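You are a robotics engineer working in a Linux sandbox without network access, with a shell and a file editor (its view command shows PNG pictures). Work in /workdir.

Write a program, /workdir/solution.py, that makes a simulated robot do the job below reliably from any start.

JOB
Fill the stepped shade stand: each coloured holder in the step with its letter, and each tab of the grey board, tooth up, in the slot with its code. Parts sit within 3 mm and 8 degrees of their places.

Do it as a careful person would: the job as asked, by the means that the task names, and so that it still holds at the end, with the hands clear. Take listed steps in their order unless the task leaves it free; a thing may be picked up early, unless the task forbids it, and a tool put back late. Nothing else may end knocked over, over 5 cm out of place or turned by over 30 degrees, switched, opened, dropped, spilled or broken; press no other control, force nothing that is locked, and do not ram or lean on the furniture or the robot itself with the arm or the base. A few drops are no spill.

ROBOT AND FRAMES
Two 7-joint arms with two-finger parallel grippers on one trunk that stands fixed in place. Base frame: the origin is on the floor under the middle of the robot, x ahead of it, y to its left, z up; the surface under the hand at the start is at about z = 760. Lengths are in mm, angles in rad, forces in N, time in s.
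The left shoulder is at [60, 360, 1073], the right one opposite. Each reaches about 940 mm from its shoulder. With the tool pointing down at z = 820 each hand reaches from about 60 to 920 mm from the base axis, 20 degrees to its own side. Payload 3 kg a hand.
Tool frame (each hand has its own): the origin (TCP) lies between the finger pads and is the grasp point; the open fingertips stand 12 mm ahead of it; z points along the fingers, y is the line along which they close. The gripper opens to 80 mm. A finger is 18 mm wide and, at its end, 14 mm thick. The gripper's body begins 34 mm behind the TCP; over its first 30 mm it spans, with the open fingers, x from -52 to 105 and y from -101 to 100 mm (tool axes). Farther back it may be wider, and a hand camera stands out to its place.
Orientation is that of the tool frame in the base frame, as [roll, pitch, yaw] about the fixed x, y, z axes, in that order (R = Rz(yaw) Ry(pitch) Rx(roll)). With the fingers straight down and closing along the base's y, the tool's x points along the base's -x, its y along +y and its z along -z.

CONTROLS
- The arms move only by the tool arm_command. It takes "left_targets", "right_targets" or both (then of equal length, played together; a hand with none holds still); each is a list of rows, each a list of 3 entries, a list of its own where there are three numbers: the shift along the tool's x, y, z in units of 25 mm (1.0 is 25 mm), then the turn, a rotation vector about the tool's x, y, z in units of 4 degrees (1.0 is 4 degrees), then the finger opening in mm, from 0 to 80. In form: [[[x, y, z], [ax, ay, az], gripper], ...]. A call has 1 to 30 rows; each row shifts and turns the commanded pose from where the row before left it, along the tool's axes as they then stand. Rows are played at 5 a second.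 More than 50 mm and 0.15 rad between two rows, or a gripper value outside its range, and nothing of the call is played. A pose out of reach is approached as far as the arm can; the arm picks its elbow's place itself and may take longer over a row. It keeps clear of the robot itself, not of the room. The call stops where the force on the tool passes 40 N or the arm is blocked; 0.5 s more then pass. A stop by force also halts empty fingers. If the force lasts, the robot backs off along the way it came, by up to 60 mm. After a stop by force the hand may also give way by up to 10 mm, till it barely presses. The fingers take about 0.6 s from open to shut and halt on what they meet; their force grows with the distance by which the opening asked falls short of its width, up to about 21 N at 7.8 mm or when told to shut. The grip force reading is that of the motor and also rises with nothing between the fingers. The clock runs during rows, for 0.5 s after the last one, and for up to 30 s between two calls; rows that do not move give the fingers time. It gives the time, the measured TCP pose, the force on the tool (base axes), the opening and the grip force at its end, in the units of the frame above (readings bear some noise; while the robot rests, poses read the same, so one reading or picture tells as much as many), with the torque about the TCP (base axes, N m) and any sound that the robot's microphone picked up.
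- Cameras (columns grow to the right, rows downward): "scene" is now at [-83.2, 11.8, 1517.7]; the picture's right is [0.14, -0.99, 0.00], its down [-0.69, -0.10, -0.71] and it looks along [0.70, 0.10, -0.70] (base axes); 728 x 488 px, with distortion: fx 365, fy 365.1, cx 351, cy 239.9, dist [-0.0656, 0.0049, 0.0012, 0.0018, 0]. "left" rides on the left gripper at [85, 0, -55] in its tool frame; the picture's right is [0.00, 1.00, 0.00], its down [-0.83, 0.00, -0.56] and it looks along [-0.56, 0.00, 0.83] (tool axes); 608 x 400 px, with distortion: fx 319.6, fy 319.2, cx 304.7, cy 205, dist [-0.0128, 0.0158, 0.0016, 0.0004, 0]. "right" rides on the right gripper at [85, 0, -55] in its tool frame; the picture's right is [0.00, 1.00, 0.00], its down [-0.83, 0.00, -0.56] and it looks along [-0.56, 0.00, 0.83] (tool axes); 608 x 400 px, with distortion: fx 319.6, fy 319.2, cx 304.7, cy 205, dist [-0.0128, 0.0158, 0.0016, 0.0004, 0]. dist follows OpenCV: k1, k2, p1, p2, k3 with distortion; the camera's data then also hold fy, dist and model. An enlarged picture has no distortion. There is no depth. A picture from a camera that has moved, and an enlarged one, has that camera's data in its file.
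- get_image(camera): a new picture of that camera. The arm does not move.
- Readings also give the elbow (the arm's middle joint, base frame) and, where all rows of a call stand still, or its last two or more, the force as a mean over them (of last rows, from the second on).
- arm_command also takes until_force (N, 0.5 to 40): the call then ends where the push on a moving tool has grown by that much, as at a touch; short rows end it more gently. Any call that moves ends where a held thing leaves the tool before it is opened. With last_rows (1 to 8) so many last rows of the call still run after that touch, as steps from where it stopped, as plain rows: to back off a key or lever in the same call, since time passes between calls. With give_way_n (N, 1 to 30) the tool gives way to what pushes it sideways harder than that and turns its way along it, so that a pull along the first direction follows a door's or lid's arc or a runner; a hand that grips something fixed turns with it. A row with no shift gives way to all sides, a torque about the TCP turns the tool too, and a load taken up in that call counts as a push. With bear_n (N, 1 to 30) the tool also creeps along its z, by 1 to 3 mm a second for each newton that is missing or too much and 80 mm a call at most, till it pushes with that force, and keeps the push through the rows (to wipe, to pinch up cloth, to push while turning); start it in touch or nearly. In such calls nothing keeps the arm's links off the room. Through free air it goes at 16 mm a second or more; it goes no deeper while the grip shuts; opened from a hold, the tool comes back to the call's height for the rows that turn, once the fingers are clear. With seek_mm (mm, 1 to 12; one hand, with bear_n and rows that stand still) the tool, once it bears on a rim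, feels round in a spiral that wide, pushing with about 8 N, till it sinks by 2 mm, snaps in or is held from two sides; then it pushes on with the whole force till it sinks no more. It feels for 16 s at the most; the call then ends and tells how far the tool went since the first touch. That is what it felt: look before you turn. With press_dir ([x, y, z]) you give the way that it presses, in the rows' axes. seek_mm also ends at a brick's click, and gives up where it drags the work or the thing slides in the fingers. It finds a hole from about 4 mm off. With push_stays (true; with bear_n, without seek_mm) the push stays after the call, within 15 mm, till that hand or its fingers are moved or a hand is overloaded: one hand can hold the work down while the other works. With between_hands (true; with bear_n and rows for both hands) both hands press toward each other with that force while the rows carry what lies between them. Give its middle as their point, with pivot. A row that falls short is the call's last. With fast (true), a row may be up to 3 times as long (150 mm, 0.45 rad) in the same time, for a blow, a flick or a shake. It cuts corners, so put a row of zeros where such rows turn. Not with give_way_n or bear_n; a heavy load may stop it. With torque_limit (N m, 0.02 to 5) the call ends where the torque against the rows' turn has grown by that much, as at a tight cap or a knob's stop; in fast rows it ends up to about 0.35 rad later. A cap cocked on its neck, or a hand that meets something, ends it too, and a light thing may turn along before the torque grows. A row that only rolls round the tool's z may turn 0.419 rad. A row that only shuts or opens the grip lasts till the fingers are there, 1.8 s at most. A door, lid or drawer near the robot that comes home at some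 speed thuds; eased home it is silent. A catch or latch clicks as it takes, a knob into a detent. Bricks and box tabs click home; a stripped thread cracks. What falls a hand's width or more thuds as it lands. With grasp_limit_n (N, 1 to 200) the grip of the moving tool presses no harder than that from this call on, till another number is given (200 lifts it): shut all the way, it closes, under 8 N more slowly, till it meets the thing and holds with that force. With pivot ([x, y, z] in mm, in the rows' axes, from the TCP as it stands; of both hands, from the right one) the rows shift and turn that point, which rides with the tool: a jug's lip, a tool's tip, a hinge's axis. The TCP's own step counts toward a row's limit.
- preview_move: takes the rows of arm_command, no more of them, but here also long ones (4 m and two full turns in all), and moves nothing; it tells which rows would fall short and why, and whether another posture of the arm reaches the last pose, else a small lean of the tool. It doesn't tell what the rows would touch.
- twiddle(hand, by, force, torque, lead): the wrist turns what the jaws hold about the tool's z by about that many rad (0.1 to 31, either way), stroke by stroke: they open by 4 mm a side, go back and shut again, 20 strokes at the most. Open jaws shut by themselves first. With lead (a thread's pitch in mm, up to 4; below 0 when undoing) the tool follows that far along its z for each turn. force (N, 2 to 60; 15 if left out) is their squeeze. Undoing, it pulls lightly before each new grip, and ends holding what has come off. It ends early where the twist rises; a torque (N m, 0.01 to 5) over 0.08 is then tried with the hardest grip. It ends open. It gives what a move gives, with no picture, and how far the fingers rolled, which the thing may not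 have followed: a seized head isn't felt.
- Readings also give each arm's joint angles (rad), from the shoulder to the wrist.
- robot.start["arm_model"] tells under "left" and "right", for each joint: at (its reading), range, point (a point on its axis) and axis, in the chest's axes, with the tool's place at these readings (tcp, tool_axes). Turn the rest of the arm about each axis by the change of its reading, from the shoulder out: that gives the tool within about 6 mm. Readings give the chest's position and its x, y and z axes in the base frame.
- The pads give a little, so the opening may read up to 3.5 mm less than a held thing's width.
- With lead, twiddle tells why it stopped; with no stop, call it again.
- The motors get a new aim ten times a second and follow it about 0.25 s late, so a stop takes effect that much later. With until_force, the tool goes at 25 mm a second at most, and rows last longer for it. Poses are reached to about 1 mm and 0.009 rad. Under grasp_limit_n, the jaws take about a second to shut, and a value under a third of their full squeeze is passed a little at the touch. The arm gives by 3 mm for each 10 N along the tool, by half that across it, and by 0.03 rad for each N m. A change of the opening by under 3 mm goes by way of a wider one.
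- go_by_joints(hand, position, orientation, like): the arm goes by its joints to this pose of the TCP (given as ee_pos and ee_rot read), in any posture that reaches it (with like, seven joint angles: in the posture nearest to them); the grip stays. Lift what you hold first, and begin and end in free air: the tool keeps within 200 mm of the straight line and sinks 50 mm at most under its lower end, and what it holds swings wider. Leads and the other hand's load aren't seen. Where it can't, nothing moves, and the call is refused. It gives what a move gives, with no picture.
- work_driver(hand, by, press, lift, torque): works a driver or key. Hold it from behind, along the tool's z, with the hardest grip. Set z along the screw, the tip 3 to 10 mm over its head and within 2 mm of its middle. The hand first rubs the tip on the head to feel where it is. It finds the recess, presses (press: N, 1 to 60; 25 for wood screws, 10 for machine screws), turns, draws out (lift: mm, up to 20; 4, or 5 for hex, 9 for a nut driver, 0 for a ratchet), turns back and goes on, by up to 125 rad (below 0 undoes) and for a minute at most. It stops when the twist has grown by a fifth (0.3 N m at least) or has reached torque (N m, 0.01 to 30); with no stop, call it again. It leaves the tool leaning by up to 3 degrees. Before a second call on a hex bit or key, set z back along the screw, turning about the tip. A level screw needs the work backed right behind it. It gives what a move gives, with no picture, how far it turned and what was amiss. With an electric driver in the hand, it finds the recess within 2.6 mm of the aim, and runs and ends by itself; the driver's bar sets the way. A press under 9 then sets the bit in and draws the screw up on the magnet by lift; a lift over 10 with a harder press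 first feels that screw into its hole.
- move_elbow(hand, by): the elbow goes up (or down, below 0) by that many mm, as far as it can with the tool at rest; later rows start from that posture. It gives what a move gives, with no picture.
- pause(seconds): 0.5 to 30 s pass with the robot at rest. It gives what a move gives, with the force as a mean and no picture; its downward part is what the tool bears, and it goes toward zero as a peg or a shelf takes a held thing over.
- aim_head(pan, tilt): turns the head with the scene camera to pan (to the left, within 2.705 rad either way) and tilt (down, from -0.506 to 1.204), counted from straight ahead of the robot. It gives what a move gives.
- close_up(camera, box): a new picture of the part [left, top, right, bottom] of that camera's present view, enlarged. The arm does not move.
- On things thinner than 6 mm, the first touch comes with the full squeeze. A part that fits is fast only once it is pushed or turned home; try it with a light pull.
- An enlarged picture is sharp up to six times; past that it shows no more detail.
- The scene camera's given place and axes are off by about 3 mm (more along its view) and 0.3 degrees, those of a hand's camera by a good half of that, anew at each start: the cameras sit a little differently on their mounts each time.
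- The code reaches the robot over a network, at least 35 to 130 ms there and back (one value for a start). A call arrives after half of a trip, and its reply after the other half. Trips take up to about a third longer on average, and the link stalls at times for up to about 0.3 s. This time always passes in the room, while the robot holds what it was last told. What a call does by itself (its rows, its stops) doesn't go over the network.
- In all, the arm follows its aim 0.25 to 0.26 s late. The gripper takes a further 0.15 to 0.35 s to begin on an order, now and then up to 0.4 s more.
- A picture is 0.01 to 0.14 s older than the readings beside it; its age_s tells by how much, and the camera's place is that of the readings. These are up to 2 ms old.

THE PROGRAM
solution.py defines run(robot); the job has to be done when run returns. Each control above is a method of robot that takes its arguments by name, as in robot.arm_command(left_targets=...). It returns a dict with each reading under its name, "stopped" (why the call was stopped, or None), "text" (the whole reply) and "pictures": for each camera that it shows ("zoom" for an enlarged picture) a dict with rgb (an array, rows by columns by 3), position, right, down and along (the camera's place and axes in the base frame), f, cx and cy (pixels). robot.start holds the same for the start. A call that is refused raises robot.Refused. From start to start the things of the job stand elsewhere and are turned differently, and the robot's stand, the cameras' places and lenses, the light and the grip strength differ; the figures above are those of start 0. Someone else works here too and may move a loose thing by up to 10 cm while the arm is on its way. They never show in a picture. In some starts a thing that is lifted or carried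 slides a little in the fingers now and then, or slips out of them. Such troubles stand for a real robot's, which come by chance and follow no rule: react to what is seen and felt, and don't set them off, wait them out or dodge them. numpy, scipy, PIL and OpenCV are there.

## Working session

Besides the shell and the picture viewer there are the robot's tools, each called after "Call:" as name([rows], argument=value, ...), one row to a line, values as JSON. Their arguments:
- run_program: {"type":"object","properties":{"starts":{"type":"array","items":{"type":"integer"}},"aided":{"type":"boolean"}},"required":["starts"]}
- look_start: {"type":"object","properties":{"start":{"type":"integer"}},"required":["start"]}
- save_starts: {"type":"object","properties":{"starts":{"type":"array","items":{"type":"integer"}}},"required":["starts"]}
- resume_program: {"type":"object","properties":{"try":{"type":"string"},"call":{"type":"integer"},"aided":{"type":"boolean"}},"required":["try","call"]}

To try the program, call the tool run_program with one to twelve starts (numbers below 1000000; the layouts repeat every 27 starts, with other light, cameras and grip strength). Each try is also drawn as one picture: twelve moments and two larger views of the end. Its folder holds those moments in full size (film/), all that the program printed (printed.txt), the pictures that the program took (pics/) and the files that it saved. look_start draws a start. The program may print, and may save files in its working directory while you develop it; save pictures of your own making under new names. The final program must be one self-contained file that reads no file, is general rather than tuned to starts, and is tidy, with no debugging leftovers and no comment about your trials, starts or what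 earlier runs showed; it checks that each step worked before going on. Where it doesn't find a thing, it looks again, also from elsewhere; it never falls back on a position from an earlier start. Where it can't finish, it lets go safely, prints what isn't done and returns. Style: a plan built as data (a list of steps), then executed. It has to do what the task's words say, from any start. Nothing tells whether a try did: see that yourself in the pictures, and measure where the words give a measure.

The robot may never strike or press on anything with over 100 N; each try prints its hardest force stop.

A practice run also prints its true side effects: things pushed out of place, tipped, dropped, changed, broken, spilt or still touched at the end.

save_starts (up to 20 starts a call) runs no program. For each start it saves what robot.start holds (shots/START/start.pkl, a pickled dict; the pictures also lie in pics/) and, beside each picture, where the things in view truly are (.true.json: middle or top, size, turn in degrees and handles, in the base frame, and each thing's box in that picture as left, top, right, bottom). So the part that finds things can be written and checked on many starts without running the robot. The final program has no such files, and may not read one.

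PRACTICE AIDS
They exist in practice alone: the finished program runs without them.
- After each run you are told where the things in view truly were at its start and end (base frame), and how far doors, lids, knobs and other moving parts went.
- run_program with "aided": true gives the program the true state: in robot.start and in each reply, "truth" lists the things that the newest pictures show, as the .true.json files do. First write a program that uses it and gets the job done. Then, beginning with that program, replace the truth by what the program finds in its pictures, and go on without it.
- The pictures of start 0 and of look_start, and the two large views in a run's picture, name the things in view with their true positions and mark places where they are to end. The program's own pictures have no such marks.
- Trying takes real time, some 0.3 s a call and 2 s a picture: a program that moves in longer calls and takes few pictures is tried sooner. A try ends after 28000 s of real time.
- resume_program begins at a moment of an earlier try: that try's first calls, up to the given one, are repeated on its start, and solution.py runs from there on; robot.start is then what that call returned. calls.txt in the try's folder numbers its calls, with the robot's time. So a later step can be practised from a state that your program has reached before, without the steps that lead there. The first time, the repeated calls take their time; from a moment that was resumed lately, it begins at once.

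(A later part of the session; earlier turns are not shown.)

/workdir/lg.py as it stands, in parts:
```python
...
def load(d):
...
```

Call:
run_program(starts=[291,293,294,280,281,284,285,290])

```text
start 291: the program ran to its end; ended at 704 s after 346 calls; force stops 1, the hardest at 40 N; side effects: none; picture: runs/023_start291/film.png
truly, at the start (base frame, mm): sample tab middle [698.0, 202.0, 794.0], turned -90.0 degrees; sample tab middle [750.0, 236.0, 794.0], turned -90.0 degrees; sample tab middle [698.0, -48.0, 794.0], turned -90.0 degrees; sample tab middle [750.0, -82.0, 794.0], turned -90.0 degrees; tab holder middle [646.0, -264.0, 772.0], turned -126.0 degrees; sample tab middle [698.0, -116.0, 794.0], turned -90.0 degrees; sample tab middle [750.0, 168.0, 794.0], turned -90.0 degrees; sample tab middle [750.0, -116.0, 794.0], turned -90.0 degrees; sample tab middle [698.0, 236.0, 794.0], turned -90.0 degrees; tab holder middle [740.0, 357.0, 772.0], turned 147.0 degrees; sample tab middle [750.0, -48.0, 794.0], turned -90.0 degrees; sample tab middle [698.0, -82.0, 794.0], turned -90.0 degrees; sample tab middle [698.0, 168.0, 794.0], turned -90.0 degrees; sample tab middle [750.0, 202.0, 794.0], turned -90.0 degrees; tab holder middle [651.0, 239.0, 778.0], turned 103.0 degrees; pink flask lid middle [738.0, -293.0, 975.0], turned -90.0 degrees
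truly, at the end (base frame, mm): sample tab middle [690.0, 97.0, 814.0], turned -90.0 degrees; sample tab middle [690.0, 72.0, 814.0], turned -90.0 degrees; sample tab middle [690.0, 47.0, 814.0], turned -90.0 degrees; sample tab middle [690.0, 22.0, 814.0], turned -90.0 degrees; tab holder middle [684.0, 60.0, 788.0], turned -90.0 degrees; sample tab middle [728.0, 98.0, 825.0], turned -90.0 degrees; sample tab middle [728.0, 73.0, 825.0], turned -90.0 degrees; sample tab middle [728.0, 48.0, 825.0], turned -90.0 degrees; sample tab middle [728.0, 22.0, 825.0], turned -90.0 degrees; tab holder middle [722.0, 60.0, 799.0], turned -90.0 degrees; sample tab middle [766.0, 97.0, 836.0], turned -90.0 degrees; sample tab middle [766.0, 72.0, 836.0], turned -90.0 degrees; sample tab middle [766.0, 47.0, 836.0], turned -90.0 degrees; sample tab middle [766.0, 22.0, 836.0], turned -90.0 degrees; tab holder middle [760.0, 60.0, 810.0], turned -90.0 degrees; pink flask lid middle [738.0, -293.0, 975.0], turned -90.0 degrees
truly, parts that move: lamp head turns from 0 (shut) to 35 (open) degrees: -0 at the start, -0 to -0 on the way, -0 at the end; powder jar lid turns from 0 (shut) to 170 (open) degrees: 128 at the start, 128 to 128 on the way, 128 at the end; tweezers slide lock slides from 0 (shut) to 80 (open) mm: 0 at the start, 0 to 0 on the way, 0 at the end
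All holders and tabs are in their places.

start 293: the program ran to its end; ended at 778 s after 374 calls; force stops 0; side effects: none; picture: runs/023_start293/film.png
truly, at the start (base frame, mm): sample tab middle [748.0, 202.0, 794.0], turned -90.0 degrees; sample tab middle [800.0, 236.0, 794.0], turned -90.0 degrees; sample tab middle [748.0, -48.0, 794.0], turned -90.0 degrees; sample tab middle [800.0, -82.0, 794.0], turned -90.0 degrees; tab holder middle [666.0, 219.0, 778.0], turned 132.0 degrees; sample tab middle [748.0, -116.0, 794.0], turned -90.0 degrees; sample tab middle [800.0, 168.0, 794.0], turned -90.0 degrees; sample tab middle [800.0, -116.0, 794.0], turned -90.0 degrees; sample tab middle [748.0, 236.0, 794.0], turned -90.0 degrees; tab holder middle [733.0, 323.0, 772.0], turned -2.0 degrees; sample tab middle [800.0, -48.0, 794.0], turned -90.0 degrees; sample tab middle [748.0, -82.0, 794.0], turned -90.0 degrees; sample tab middle [748.0, 168.0, 794.0], turned -90.0 degrees; sample tab middle [800.0, 202.0, 794.0], turned -90.0 degrees; tab holder middle [705.0, -194.0, 772.0], turned -154.0 degrees; pink flask lid middle [788.0, -293.0, 975.0], turned -90.0 degrees
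truly, at the end (base frame, mm): sample tab middle [740.0, 97.0, 814.0], turned -90.0 degrees; sample tab middle [740.0, 73.0, 814.0], turned -90.0 degrees; sample tab middle [740.0, 48.0, 814.0], turned -90.0 degrees; sample tab middle [740.0, 23.0, 814.0], turned -90.0 degrees; tab holder middle [734.0, 60.0, 788.0], turned -90.0 degrees; sample tab middle [778.0, 97.0, 825.0], turned -90.0 degrees; sample tab middle [778.0, 72.0, 825.0], turned -90.0 degrees; sample tab middle [778.0, 47.0, 825.0], turned -90.0 degrees; sample tab middle [778.0, 22.0, 825.0], turned -89.0 degrees; tab holder middle [772.0, 60.0, 799.0], turned -90.0 degrees; sample tab middle [816.0, 97.0, 836.0], turned -90.0 degrees; sample tab middle [816.0, 72.0, 836.0], turned -90.0 degrees; sample tab middle [816.0, 47.0, 836.0], turned -90.0 degrees; sample tab middle [816.0, 22.0, 836.0], turned -90.0 degrees; tab holder middle [810.0, 60.0, 810.0], turned -90.0 degrees; pink flask lid middle [788.0, -293.0, 975.0], turned -90.0 degrees
truly, parts that move: lamp head turns from 0 (shut) to 35 (open) degrees: -0 at the start, -0 to -0 on the way, -0 at the end; lamp button slides from 0 (shut) to 3 (open) mm: -0 at the start, -0 to -0 on the way, -0 at the end; powder jar lid turns from 0 (shut) to 170 (open) degrees: 128 at the start, 128 to 128 on the way, 128 at the end; tweezers slide lock slides from 0 (shut) to 80 (open) mm: 0 at the start, 0 to 0 on the way, 0 at the end
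All holders and tabs are in their places.

start 294: the program ran to its end; ended at 645 s after 325 calls; force stops 0; side effects: none; picture: runs/023_start294/film.png
truly, at the start (base frame, mm): sample tab middle [748.0, 252.0, 794.0], turned -90.0 degrees; sample tab middle [800.0, 286.0, 794.0], turned -90.0 degrees; sample tab middle [748.0, 2.0, 794.0], turned -90.0 degrees; sample tab middle [800.0, -32.0, 794.0], turned -90.0 degrees; tab holder middle [673.0, -120.0, 776.0], turned 120.0 degrees; sample tab middle [748.0, -66.0, 794.0], turned -90.0 degrees; sample tab middle [800.0, 218.0, 794.0], turned -90.0 degrees; sample tab middle [800.0, -66.0, 794.0], turned -90.0 degrees; sample tab middle [748.0, 286.0, 794.0], turned -90.0 degrees; tab holder middle [645.0, 291.0, 778.0], turned -121.0 degrees; sample tab middle [800.0, 2.0, 794.0], turned -90.0 degrees; sample tab middle [748.0, -32.0, 794.0], turned -90.0 degrees; sample tab middle [748.0, 218.0, 794.0], turned -90.0 degrees; sample tab middle [800.0, 252.0, 794.0], turned -90.0 degrees; tab holder middle [641.0, 116.0, 778.0], turned -56.0 degrees; lamp head middle [823.0, 540.0, 1257.0], turned to -0.0 degrees (shut 0.0, open 35.0)
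truly, at the end (base frame, mm): sample tab middle [740.0, 148.0, 814.0], turned -90.0 degrees; sample tab middle [740.0, 123.0, 814.0], turned -90.0 degrees; sample tab middle [740.0, 98.0, 814.0], turned -90.0 degrees; sample tab middle [740.0, 73.0, 814.0], turned -90.0 degrees; tab holder middle [734.0, 110.0, 788.0], turned -90.0 degrees; sample tab middle [778.0, 147.0, 825.0], turned -90.0 degrees; sample tab middle [778.0, 123.0, 825.0], turned -90.0 degrees; sample tab middle [778.0, 98.0, 825.0], turned -90.0 degrees; sample tab middle [778.0, 73.0, 825.0], turned -90.0 degrees; tab holder middle [772.0, 110.0, 799.0], turned -90.0 degrees; sample tab middle [816.0, 148.0, 836.0], turned -90.0 degrees; sample tab middle [816.0, 123.0, 836.0], turned -90.0 degrees; sample tab middle [816.0, 98.0, 836.0], turned -90.0 degrees; sample tab middle [817.0, 73.0, 836.0], turned -90.0 degrees; tab holder middle [810.0, 110.0, 810.0], turned -90.0 degrees
truly, parts that move: lamp head turns from 0 (shut) to 35 (open) degrees: -0 at the start, -0 to -0 on the way, -0 at the end; powder jar lid turns from 0 (shut) to 170 (open) degrees: 128 at the start, 128 to 128 on the way, 128 at the end; tweezers slide lock slides from 0 (shut) to 80 (open) mm: 0 at the start, 0 to 0 on the way, 0 at the end
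All holders and tabs are in their places.

start 280: the program ran to its end; ended at 618 s after 315 calls; force stops 0; side effects: none; picture: runs/023_start280/film.png
truly, at the start (base frame, mm): sample tab middle [648.0, 252.0, 794.0], turned -90.0 degrees; sample tab middle [700.0, 286.0, 794.0], turned -90.0 degrees; sample tab middle [648.0, 2.0, 794.0], turned -90.0 degrees; sample tab middle [700.0, -32.0, 794.0], turned -90.0 degrees; tab holder middle [563.0, -111.0, 776.0], turned 72.0 degrees; sample tab middle [648.0, -66.0, 794.0], turned -90.0 degrees; sample tab middle [700.0, 218.0, 794.0], turned -90.0 degrees; sample tab middle [700.0, -66.0, 794.0], turned -90.0 degrees; sample tab middle [648.0, 286.0, 794.0], turned -90.0 degrees; tab holder middle [619.0, 397.0, 772.0], turned -19.0 degrees; sample tab middle [700.0, 2.0, 794.0], turned -90.0 degrees; sample tab middle [648.0, -32.0, 794.0], turned -90.0 degrees; sample tab middle [648.0, 218.0, 794.0], turned -90.0 degrees; sample tab middle [700.0, 252.0, 794.0], turned -90.0 degrees; tab holder middle [565.0, 110.0, 778.0], turned -90.0 degrees; lamp head middle [723.0, 540.0, 1257.0], turned to -0.0 degrees (shut 0.0, open 35.0)
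truly, at the end (base frame, mm): sample tab middle [640.0, 147.0, 814.0], turned -90.0 degrees; sample tab middle [640.0, 122.0, 814.0], turned -90.0 degrees; sample tab middle [640.0, 97.0, 814.0], turned -90.0 degrees; sample tab middle [640.0, 72.0, 814.0], turned -90.0 degrees; tab holder middle [634.0, 110.0, 788.0], turned -90.0 degrees; sample tab middle [678.0, 147.0, 825.0], turned -89.0 degrees; sample tab middle [678.0, 122.0, 825.0], turned -90.0 degrees; sample tab middle [678.0, 97.0, 825.0], turned -90.0 degrees; sample tab middle [677.0, 72.0, 825.0], turned -90.0 degrees; tab holder middle [672.0, 110.0, 799.0], turned -90.0 degrees; sample tab middle [716.0, 148.0, 836.0], turned -90.0 degrees; sample tab middle [716.0, 123.0, 836.0], turned -90.0 degrees; sample tab middle [716.0, 98.0, 836.0], turned -90.0 degrees; sample tab middle [717.0, 73.0, 836.0], turned -91.0 degrees; tab holder middle [710.0, 110.0, 810.0], turned -90.0 degrees; pink flask lid middle [688.0, -243.0, 975.0], turned -90.0 degrees
truly, parts that move: lamp head turns from 0 (shut) to 35 (open) degrees: -0 at the start, -0 to -0 on the way, -0 at the end; lamp button slides from 0 (shut) to 3 (open) mm: -0 at the start, -0 to -0 on the way, -0 at the end; powder jar lid turns from 0 (shut) to 170 (open) degrees: 128 at the start, 128 to 128 on the way, 128 at the end; tweezers slide lock slides from 0 (shut) to 80 (open) mm: 0 at the start, 0 to 0 on the way, 0 at the end
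All holders and tabs are in their places.

start 281: the program ran to its end; ended at 743 s after 364 calls; force stops 0; side effects: none; picture: runs/023_start281/film.png
truly, at the start (base frame, mm): sample tab middle [698.0, 202.0, 794.0], turned -90.0 degrees; sample tab middle [750.0, 236.0, 794.0], turned -90.0 degrees; sample tab middle [698.0, -48.0, 794.0], turned -90.0 degrees; sample tab middle [750.0, -82.0, 794.0], turned -90.0 degrees; tab holder middle [724.0, -213.0, 772.0], turned -8.0 degrees; sample tab middle [698.0, -116.0, 794.0], turned -90.0 degrees; sample tab middle [750.0, 168.0, 794.0], turned -90.0 degrees; sample tab middle [750.0, -116.0, 794.0], turned -90.0 degrees; sample tab middle [698.0, 236.0, 794.0], turned -90.0 degrees; tab holder middle [768.0, 311.0, 772.0], turned 159.0 degrees; sample tab middle [750.0, -48.0, 794.0], turned -90.0 degrees; sample tab middle [698.0, -82.0, 794.0], turned -90.0 degrees; sample tab middle [698.0, 168.0, 794.0], turned -90.0 degrees; sample tab middle [750.0, 202.0, 794.0], turned -90.0 degrees; tab holder middle [653.0, 279.0, 772.0], turned 4.0 degrees; pink flask lid middle [738.0, -293.0, 975.0], turned -90.0 degrees
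truly, at the end (base frame, mm): sample tab middle [690.0, 97.0, 814.0], turned -90.0 degrees; sample tab middle [691.0, 72.0, 814.0], turned -90.0 degrees; sample tab middle [690.0, 48.0, 814.0], turned -90.0 degrees; sample tab middle [691.0, 22.0, 814.0], turned -90.0 degrees; tab holder middle [684.0, 60.0, 788.0], turned -90.0 degrees; sample tab middle [728.0, 98.0, 825.0], turned -90.0 degrees; sample tab middle [728.0, 73.0, 825.0], turned -90.0 degrees; sample tab middle [728.0, 48.0, 825.0], turned -90.0 degrees; sample tab middle [728.0, 23.0, 825.0], turned -91.0 degrees; tab holder middle [722.0, 60.0, 799.0], turned -90.0 degrees; sample tab middle [765.0, 97.0, 836.0], turned -90.0 degrees; sample tab middle [765.0, 72.0, 836.0], turned -90.0 degrees; sample tab middle [765.0, 47.0, 836.0], turned -90.0 degrees; sample tab middle [766.0, 22.0, 836.0], turned -90.0 degrees; tab holder middle [760.0, 60.0, 810.0], turned -90.0 degrees; pink flask lid middle [738.0, -293.0, 975.0], turned -90.0 degrees
truly, parts that move: lamp head turns from 0 (shut) to 35 (open) degrees: -0 at the start, -0 to -0 on the way, -0 at the end; lamp button slides from 0 (shut) to 3 (open) mm: -0 at the start, -0 to -0 on the way, -0 at the end; powder jar lid turns from 0 (shut) to 170 (open) degrees: 128 at the start, 128 to 128 on the way, 128 at the end; tweezers slide lock slides from 0 (shut) to 80 (open) mm: 0 at the start, 0 to 0 on the way, 0 at the end
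All holders and tabs are in their places.

start 284: the program ran to its end; ended at 865 s after 389 calls; force stops 0; side effects: none; picture: runs/023_start284/film.png
truly, at the start (base frame, mm): sample tab middle [748.0, 252.0, 794.0], turned -90.0 degrees; sample tab middle [800.0, 286.0, 794.0], turned -90.0 degrees; sample tab middle [748.0, 2.0, 794.0], turned -90.0 degrees; sample tab middle [800.0, -32.0, 794.0], turned -90.0 degrees; tab holder middle [666.0, -121.0, 776.0], turned 69.0 degrees; sample tab middle [748.0, -66.0, 794.0], turned -90.0 degrees; sample tab middle [800.0, 218.0, 794.0], turned -90.0 degrees; sample tab middle [800.0, -66.0, 794.0], turned -90.0 degrees; sample tab middle [748.0, 286.0, 794.0], turned -90.0 degrees; tab holder middle [788.0, 419.0, 772.0], turned 24.0 degrees; sample tab middle [800.0, 2.0, 794.0], turned -90.0 degrees; sample tab middle [748.0, -32.0, 794.0], turned -90.0 degrees; sample tab middle [748.0, 218.0, 794.0], turned -90.0 degrees; sample tab middle [800.0, 252.0, 794.0], turned -90.0 degrees; tab holder middle [665.0, 110.0, 778.0], turned -90.0 degrees; lamp button middle [807.0, 500.0, 1302.0], slid to -0.0 (shut 0.0, open 3.0)
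truly, at the end (base frame, mm): sample tab middle [740.0, 148.0, 814.0], turned -90.0 degrees; sample tab middle [741.0, 123.0, 814.0], turned -90.0 degrees; sample tab middle [740.0, 98.0, 814.0], turned -90.0 degrees; sample tab middle [741.0, 73.0, 814.0], turned -90.0 degrees; tab holder middle [734.0, 110.0, 788.0], turned -90.0 degrees; sample tab middle [778.0, 147.0, 825.0], turned -90.0 degrees; sample tab middle [778.0, 122.0, 825.0], turned -90.0 degrees; sample tab middle [778.0, 97.0, 825.0], turned -90.0 degrees; sample tab middle [778.0, 72.0, 825.0], turned -90.0 degrees; tab holder middle [772.0, 110.0, 799.0], turned -90.0 degrees; sample tab middle [816.0, 147.0, 836.0], turned -90.0 degrees; sample tab middle [816.0, 122.0, 836.0], turned -90.0 degrees; sample tab middle [816.0, 97.0, 836.0], turned -90.0 degrees; sample tab middle [816.0, 72.0, 836.0], turned -90.0 degrees; tab holder middle [810.0, 110.0, 810.0], turned -90.0 degrees
truly, parts that move: lamp button slides from 0 (shut) to 3 (open) mm: -0 at the start, -0 to -0 on the way, -0 at the end; lamp head turns from 0 (shut) to 35 (open) degrees: -0 at the start, -0 to -0 on the way, -0 at the end; powder jar lid turns from 0 (shut) to 170 (open) degrees: 128 at the start, 128 to 128 on the way, 128 at the end; tweezers slide lock slides from 0 (shut) to 80 (open) mm: 0 at the start, 0 to 0 on the way, 0 at the end
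holder A: the left arm stopped: stopped in row 8 (left hand): the held thing left the tool; the commanded pose is now the measured one
All holders and tabs are in their places.

start 285: the program ran to its end; ended at 678 s after 349 calls; force stops 0; side effects: none; picture: runs/023_start285/film.png
truly, at the start (base frame, mm): sample tab middle [748.0, 202.0, 794.0], turned -90.0 degrees; sample tab middle [800.0, 236.0, 794.0], turned -90.0 degrees; sample tab middle [748.0, -48.0, 794.0], turned -90.0 degrees; sample tab middle [800.0, -82.0, 794.0], turned -90.0 degrees; tab holder middle [636.0, 104.0, 777.0], turned -119.0 degrees; sample tab middle [748.0, -116.0, 794.0], turned -90.0 degrees; sample tab middle [800.0, 168.0, 794.0], turned -90.0 degrees; sample tab middle [800.0, -116.0, 794.0], turned -90.0 degrees; sample tab middle [748.0, 236.0, 794.0], turned -90.0 degrees; tab holder middle [712.0, 276.0, 777.0], turned -83.0 degrees; sample tab middle [800.0, -48.0, 794.0], turned -90.0 degrees; sample tab middle [748.0, -82.0, 794.0], turned -90.0 degrees; sample tab middle [748.0, 168.0, 794.0], turned -90.0 degrees; sample tab middle [800.0, 202.0, 794.0], turned -90.0 degrees; tab holder middle [812.0, 306.0, 772.0], turned 137.0 degrees; pink flask lid middle [788.0, -293.0, 975.0], turned -90.0 degrees
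truly, at the end (base frame, mm): sample tab middle [740.0, 97.0, 814.0], turned -90.0 degrees; sample tab middle [740.0, 72.0, 814.0], turned -91.0 degrees; sample tab middle [740.0, 47.0, 814.0], turned -90.0 degrees; sample tab middle [740.0, 22.0, 814.0], turned -90.0 degrees; tab holder middle [734.0, 60.0, 788.0], turned -90.0 degrees; sample tab middle [778.0, 98.0, 825.0], turned -90.0 degrees; sample tab middle [778.0, 73.0, 825.0], turned -90.0 degrees; sample tab middle [778.0, 48.0, 825.0], turned -90.0 degrees; sample tab middle [778.0, 23.0, 825.0], turned -88.0 degrees; tab holder middle [772.0, 60.0, 799.0], turned -90.0 degrees; sample tab middle [816.0, 97.0, 836.0], turned -90.0 degrees; sample tab middle [816.0, 72.0, 836.0], turned -90.0 degrees; sample tab middle [816.0, 47.0, 836.0], turned -90.0 degrees; sample tab middle [816.0, 22.0, 836.0], turned -90.0 degrees; tab holder middle [810.0, 60.0, 810.0], turned -90.0 degrees; pink flask lid middle [788.0, -293.0, 975.0], turned -90.0 degrees
truly, parts that move: lamp head turns from 0 (shut) to 35 (open) degrees: -0 at the start, -0 to -0 on the way, -0 at the end; powder jar lid turns from 0 (shut) to 170 (open) degrees: 128 at the start, 128 to 128 on the way, 128 at the end; tweezers slide lock slides from 0 (shut) to 80 (open) mm: 0 at the start, 0 to 0 on the way, 0 at the end
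All holders and tabs are in their places.

start 290: the program ran to its end; ended at 862 s after 421 calls; force stops 0; side effects: none; picture: runs/023_start290/film.png
truly, at the start (base frame, mm): sample tab middle [748.0, 52.0, 794.0], turned -90.0 degrees; sample tab middle [800.0, 86.0, 794.0], turned -90.0 degrees; sample tab middle [748.0, -198.0, 794.0], turned -90.0 degrees; sample tab middle [800.0, -232.0, 794.0], turned -90.0 degrees; tab holder middle [699.0, -243.0, 778.0], turned -98.0 degrees; sample tab middle [748.0, -266.0, 794.0], turned -90.0 degrees; sample tab middle [800.0, 18.0, 794.0], turned -90.0 degrees; sample tab middle [800.0, -266.0, 794.0], turned -90.0 degrees; sample tab middle [748.0, 86.0, 794.0], turned -90.0 degrees; tab holder middle [793.0, 181.0, 772.0], turned 133.0 degrees; sample tab middle [800.0, -198.0, 794.0], turned -90.0 degrees; sample tab middle [748.0, -232.0, 794.0], turned -90.0 degrees; sample tab middle [748.0, 18.0, 794.0], turned -90.0 degrees; sample tab middle [800.0, 52.0, 794.0], turned -90.0 degrees; tab holder middle [671.0, -71.0, 778.0], turned 103.0 degrees; pink flask lid middle [788.0, -443.0, 975.0], turned -90.0 degrees
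truly, at the end (base frame, mm): sample tab middle [740.0, -53.0, 814.0], turned -90.0 degrees; sample tab middle [740.0, -78.0, 814.0], turned -90.0 degrees; sample tab middle [740.0, -103.0, 814.0], turned -90.0 degrees; sample tab middle [740.0, -128.0, 814.0], turned -90.0 degrees; tab holder middle [734.0, -90.0, 788.0], turned -90.0 degrees; sample tab middle [778.0, -52.0, 825.0], turned -90.0 degrees; sample tab middle [778.0, -77.0, 825.0], turned -90.0 degrees; sample tab middle [778.0, -102.0, 825.0], turned -90.0 degrees; sample tab middle [778.0, -127.0, 825.0], turned -90.0 degrees; tab holder middle [772.0, -90.0, 799.0], turned -90.0 degrees; sample tab middle [816.0, -53.0, 836.0], turned -90.0 degrees; sample tab middle [815.0, -78.0, 836.0], turned -90.0 degrees; sample tab middle [815.0, -103.0, 836.0], turned -90.0 degrees; sample tab middle [817.0, -128.0, 836.0], turned -90.0 degrees; tab holder middle [810.0, -90.0, 810.0], turned -90.0 degrees; pink flask lid middle [788.0, -443.0, 975.0], turned -90.0 degrees
truly, parts that move: lamp head turns from 0 (shut) to 35 (open) degrees: -0 at the start, -0 to -0 on the way, -0 at the end; lamp button slides from 0 (shut) to 3 (open) mm: -0 at the start, -0 to -0 on the way, -0 at the end; tweezers slide lock slides from 0 (shut) to 80 (open) mm: 0 at the start, 0 to 0 on the way, 0 at the end; powder jar lid turns from 0 (shut) to 170 (open) degrees: 128 at the start, 128 to 128 on the way, 128 at the end
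All holders and tabs are in their places.
```

```bash
cd /workdir; export OMP_NUM_THREADS=1; cat > stops.py <<'E'
import lg,sys,pickle,numpy as np
for d in sys.argv[1:]:
    f=open(d+'/log.pkl','rb');i=0
    while True:
        try: n,kw,r=pickle.load(f)
        except EOFError: break
        if r.get('refused'): print(d,i,n,'REFUSED',r['refused'][:150])
        if r.get('stopped') and not('until_force' in kw and 'grown' in r['stopped']): print(d[5:],i,n,{k:(len(v) if isinstance(v,list) else v) for k,v in kw.items()},r['stopped'][:200])
        F=max([np.linalg.norm(r.get(s+'_force',0)) for s in('left','right')])
        if F>9: print(d[5:],i,'force',round(F,1),{k:(len(v) if isinstance(v,list) else v) for k,v in kw.items()})
        i+=1
E
python3 stops.py runs/022* runs/023* | cut -c1-330 | head -50; cat exp/t75a.txt
```

```text
022_start272 195 arm_command {'left_targets': 7, 'until_force': 4} stopped in row 5 (left hand): the force on the tool changed by as much as was asked; the commanded pose now lies on the row's line, as far along as the tool got
022_start272 267 arm_command {'left_targets': 7, 'until_force': 4} stopped in row 5 (left hand): the force on the tool changed by as much as was asked; the commanded pose now lies on the row's line, as far along as the tool got
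022_start279 119 arm_command {'right_targets': 7, 'until_force': 4} stopped in row 7 (right hand): the force on the tool changed by as much as was asked; the commanded pose now lies on the row's line, as far along as the tool got
022_start279 156 arm_command {'right_targets': 11, 'until_force': 2} stopped in row 11 (right hand): the force on the tool changed by as much as was asked; the commanded pose now lies on the row's line, as far along as the tool got
022_start279 166 arm_command {'right_targets': 4, 'until_force': 3} stopped in row 2 (right hand): the force on the tool changed by as much as was asked; the commanded pose now lies on the row's line, as far along as the tool got
022_start279 385 arm_command {'left_targets': 7, 'until_force': 4} stopped in row 6 (left hand): the force on the tool changed by as much as was asked; the commanded pose now lies on the row's line, as far along as the tool got
022_start279 390 arm_command {'left_targets': 7, 'until_force': 4} stopped in row 5 (left hand): the force on the tool changed by as much as was asked; the commanded pose now lies on the row's line, as far along as the tool got
022_start279 398 arm_command {'left_targets': 7, 'until_force': 4} stopped in row 5 (left hand): the force on the tool changed by as much as was asked; the commanded pose now lies on the row's line, as far along as the tool got
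022_start279 403 arm_command {'left_targets': 7, 'until_force': 4} stopped in row 5 (left hand): the force on the tool changed by as much as was asked; the commanded pose now lies on the row's line, as far along as the tool got
022_start279 410 arm_command {'left_targets': 7, 'until_force': 4} stopped in row 6 (left hand): the force on the tool changed by as much as was asked; the commanded pose now lies on the row's line, as far along as the tool got
022_start279 418 arm_command {'left_targets': 7, 'until_force': 4} stopped in row 5 (left hand): the force on the tool changed by as much as was asked; the commanded pose now lies on the row's line, as far along as the tool got
022_start279 425 arm_command {'left_targets': 7, 'until_force': 4} stopped in row 5 (left hand): the force on the tool changed by as much as was asked; the commanded pose now lies on the row's line, as far along as the tool got
022_start279 432 arm_command {'left_targets': 7, 'until_force': 4} stopped in row 5 (left hand): the force on the tool changed by as much as was asked; the commanded pose now lies on the row's line, as far along as the tool got
022_start279 437 arm_command {'left_targets': 7, 'until_force': 4} stopped in row 5 (left hand): the force on the tool changed by as much as was asked; the commanded pose now lies on the row's line, as far along as the tool got
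022_start282 187 arm_command {'left_targets': 7, 'until_force': 4} stopped in row 4 (left hand): the force on the tool changed by as much as was asked; the commanded pose now lies on the row's line, as far along as the tool got
022_start282 192 arm_command {'left_targets': 7, 'until_force': 4} stopped in row 4 (left hand): the force on the tool changed by as much as was asked; the commanded pose now lies on the row's line, as far along as the tool got
022_start282 197 arm_command {'left_targets': 7, 'until_force': 4} stopped in row 5 (left hand): the force on the tool changed by as much as was asked; the commanded pose now lies on the row's line, as far along as the tool got
022_start282 202 arm_command {'left_targets': 7, 'until_force': 4} stopped in row 4 (left hand): the force on the tool changed by as much as was asked; the commanded pose now lies on the row's line, as far along as the tool got
022_start282 313 arm_command {'right_targets': 7, 'until_force': 4} stopped in row 5 (right hand): the force on the tool changed by as much as was asked; the commanded pose now lies on the row's line, as far along as the tool got
022_start282 320 arm_command {'right_targets': 7, 'until_force': 4} stopped in row 5 (right hand): the force on the tool changed by as much as was asked; the commanded pose now lies on the row's line, as far along as the tool got
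022_start282 326 arm_command {'right_targets': 7, 'until_force': 4} stopped in row 5 (right hand): the force on the tool changed by as much as was asked; the commanded pose now lies on the row's line, as far along as the tool got
022_start282 333 arm_command {'right_targets': 7, 'until_force': 4} stopped in row 5 (right hand): the force on the tool changed by as much as was asked; the commanded pose now lies on the row's line, as far along as the tool got
022_start282 339 arm_command {'right_targets': 7, 'until_force': 4} stopped in row 5 (right hand): the force on the tool changed by as much as was asked; the commanded pose now lies on the row's line, as far along as the tool got
022_start282 345 arm_command {'right_targets': 7, 'until_force': 4} stopped in row 4 (right hand): the force on the tool changed by as much as was asked; the commanded pose now lies on the row's line, as far along as the tool got
022_start282 352 arm_command {'right_targets': 7, 'until_force': 4} stopped in row 5 (right hand): the force on the tool changed by as much as was asked; the commanded pose now lies on the row's line, as far along as the tool got
022_start282 358 arm_command {'right_targets': 7, 'until_force': 4} stopped in row 7 (right hand): the force on the tool changed by as much as was asked; the commanded pose now lies on the row's line, as far along as the tool got
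022_start287 277 arm_command {'left_targets': 6, 'until_force': 4} stopped in row 5 (left hand): the force on the tool changed by as much as was asked; the commanded pose now lies on the row's line, as far along as the tool got
022_start287 282 arm_command {'left_targets': 7, 'until_force': 4} stopped in row 6 (left hand): the force on the tool changed by as much as was asked; the commanded pose now lies on the row's line, as far along as the tool got
022_start287 290 arm_command {'left_targets': 7, 'until_force': 4} stopped in row 5 (left hand): the force on the tool changed by as much as was asked; the commanded pose now lies on the row's line, as far along as the tool got
022_start287 295 arm_command {'left_targets': 7, 'until_force': 4} stopped in row 6 (left hand): the force on the tool changed by as much as was asked; the commanded pose now lies on the row's line, as far along as the tool got
022_start289 148 arm_command {'right_targets': 4, 'until_force': 4} stopped in row 4 (right hand): the force on the tool changed by as much as was asked; the commanded pose now lies on the row's line, as far along as the tool got
022_start289 186 arm_command {'right_targets': 7, 'until_force': 4} stopped in row 4 (right hand): the force on the tool changed by as much as was asked; the commanded pose now lies on the row's line, as far along as the tool got
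022_start289 290 arm_command {'right_targets': 7, 'until_force': 4} stopped in row 7 (right hand): the force on the tool changed by as much as was asked; the commanded pose now lies on the row's line, as far along as the tool got
022_start289 307 arm_command {'right_targets': 6, 'until_force': 4} stopped in row 5 (right hand): the force on the tool changed by as much as was asked; the commanded pose now lies on the row's line, as far along as the tool got
022_start306 153 arm_command {'right_targets': 11, 'until_force': 2} stopped in row 11 (right hand): the force on the tool changed by as much as was asked; the commanded pose now lies on the row's line, as far along as the tool got
022_start306 198 arm_command {'right_targets': 4, 'until_force': 4} stopped in row 4 (right hand): the force on the tool changed by as much as was asked; the commanded pose now lies on the row's line, as far along as the tool got
023_start284 106 arm_command {'left_targets': 25} stopped in row 8 (left hand): the held thing left the tool; the commanded pose is now the measured one
023_start285 204 arm_command {'left_targets': 7, 'until_force': 4} stopped in row 4 (left hand): the force on the tool changed by as much as was asked; the commanded pose now lies on the row's line, as far along as the tool got
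023_start290 165 arm_command {'right_targets': 4, 'until_force': 4} stopped in row 4 (right hand): the force on the tool changed by as much as was asked; the commanded pose now lies on the row's line, as far along as the tool got
023_start290 299 arm_command {'right_targets': 7, 'until_force': 4} stopped in row 5 (right hand): the force on the tool changed by as much as was asked; the commanded pose now lies on the row's line, as far along as the tool got
023_start290 320 arm_command {'right_targets': 7, 'until_force': 4} stopped in row 4 (right hand): the force on the tool changed by as much as was asked; the commanded pose now lies on the row's line, as far along as the tool got
023_start291 315 arm_command {'left_targets': 1} stopped in row 1 (left hand): the force on the tool passed its limit at 40 N (the readings are from after the stop); the commanded pose is now the measured one
023_start293 144 arm_command {'right_targets': 7, 'until_force': 4} stopped in row 7 (right hand): the force on the tool changed by as much as was asked; the commanded pose now lies on the row's line, as far along as the tool got
023_start293 356 arm_command {'left_targets': 7, 'until_force': 4} stopped in row 6 (left hand): the force on the tool changed by as much as was asked; the commanded pose now lies on the row's line, as far along as the tool got
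023_start293 362 arm_command {'left_targets': 7, 'until_force': 4} stopped in row 7 (left hand): the force on the tool changed by as much as was asked; the commanded pose now lies on the row's line, as far along as the tool got
0 layout 22 C1 10 [120. -10.  -4.] 116 FAIL [] 144
1 layout 12 C2 10 [ 46. -79.   2.] -177 FAIL [] 523
2 layout 22 C1 8 [  43. -102.    2.] -139 ok ['rm', 'R+45'] 100
3 layout 21 B2 5 [97. 87.  2.] 107 ok ['lm', 'R+45'] 52
4 layout 19 B4 7 [-35. 146.   2.] -35 ok ['rm', 'L+60', 'r'] 102
5 layout 18 B2 4 [28. 91.  2.] 0 ok ['drag', 'L+79m', 'R+45'] 383
6 layout 12 C3 8 [98. 21.  2.] 90 FAIL ['C4:r+22'] 453
7 layout 25 C4 10 [ 39. 105.   2.] -61 ok ['rm', 'R+60', 'l'] 48
8 layout 19 A4 0 [-44. -81.   2.] 119 ok ['L+81m', 'L+60'] 41
9 layout 11 C2 11 [ -16. -137.    2.] 116 ok ['lm', 'R+60', 'l'] 51
```

```bash
cd /workdir; ls; ls runs | tail -20; wc -l src/*; pgrep -af t75; cat exp/t75a.txt | tail -45 | cut -c1-200
```

```text
ba.py
build.py
cam005.npy
cam007.npy
dev.py
e1.py
e2.py
e3.py
e4.py
e5.py
e6.py
ed.py
exp
f1.txt
f2.txt
fake.py
g1.py
g2.py
g3.py
g4.py
geo.py
heights.npy
hm.py
hull.py
lg.py
lib0.py
mg.py
mk.py
mont.py
off.py
p.py
pics
replay.py
runs
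shots
slid.py
snap.py
snap2.py
solution.py
src
src_013b
src_016
src_018
src_020
src_021
st.py
start0
stops.py
t1.py
t10.py
t11.py
t12.py
t13.py
t14.py
t15.py
t16.py
t17.py
t18.py
t19.py
t2.py
t20.py
t21.py
t22.py
t23.py
t24.py
t25.py
t26.py
t27.py
t28.py
t29.py
t3.py
t30.py
t31.py
t32.py
t33.py
t34.py
t35.py
t36.py
t37.py
t38.py
t39.py
t4.py
t40.py
t41.py
t42.py
t43.py
t44.py
t45.py
t46.py
t47.py
t48.py
t49.py
t5.py
t50.py
t51.py
t52.py
t53.py
t54.py
t55.py
t56.py
t57.py
t58.py
t59.py
t6.py
t60.py
t61.py
t62.py
t63.py
t64.py
t65.py
t66.py
t67.py
t68.py
t69.py
t7.py
t70.py
t71.py
t72.py
t73.py
t74.py
t75.py
t76.py
t8.py
t9.py
tab.py
tabfind.py
tr.py
v
021_start221
021_start225
021_start229
021_start252
022_start272
022_start273
022_start278
022_start279
022_start282
022_start287
022_start289
022_start306
023_start280
023_start281
023_start284
023_start285
023_start290
023_start291
023_start293
023_start294
   307 src/1_parts.py
   655 src/2_vision.py
   173 src/3_arms.py
   150 src/4_planning.py
   183 src/5_parts_handling.py
   816 src/6_job.py
  2284 total
0 layout 22 C1 10 [120. -10.  -4.] 116 FAIL [] 144
1 layout 12 C2 10 [ 46. -79.   2.] -177 FAIL [] 523
2 layout 22 C1 8 [  43. -102.    2.] -139 ok ['rm', 'R+45'] 100
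3 layout 21 B2 5 [97. 87.  2.] 107 ok ['lm', 'R+45'] 52
4 layout 19 B4 7 [-35. 146.   2.] -35 ok ['rm', 'L+60', 'r'] 102
5 layout 18 B2 4 [28. 91.  2.] 0 ok ['drag', 'L+79m', 'R+45'] 383
6 layout 12 C3 8 [98. 21.  2.] 90 FAIL ['C4:r+22'] 453
7 layout 25 C4 10 [ 39. 105.   2.] -61 ok ['rm', 'R+60', 'l'] 48
8 layout 19 A4 0 [-44. -81.   2.] 119 ok ['L+81m', 'L+60'] 41
9 layout 11 C2 11 [ -16. -137.    2.] 116 ok ['lm', 'R+60', 'l'] 51
```

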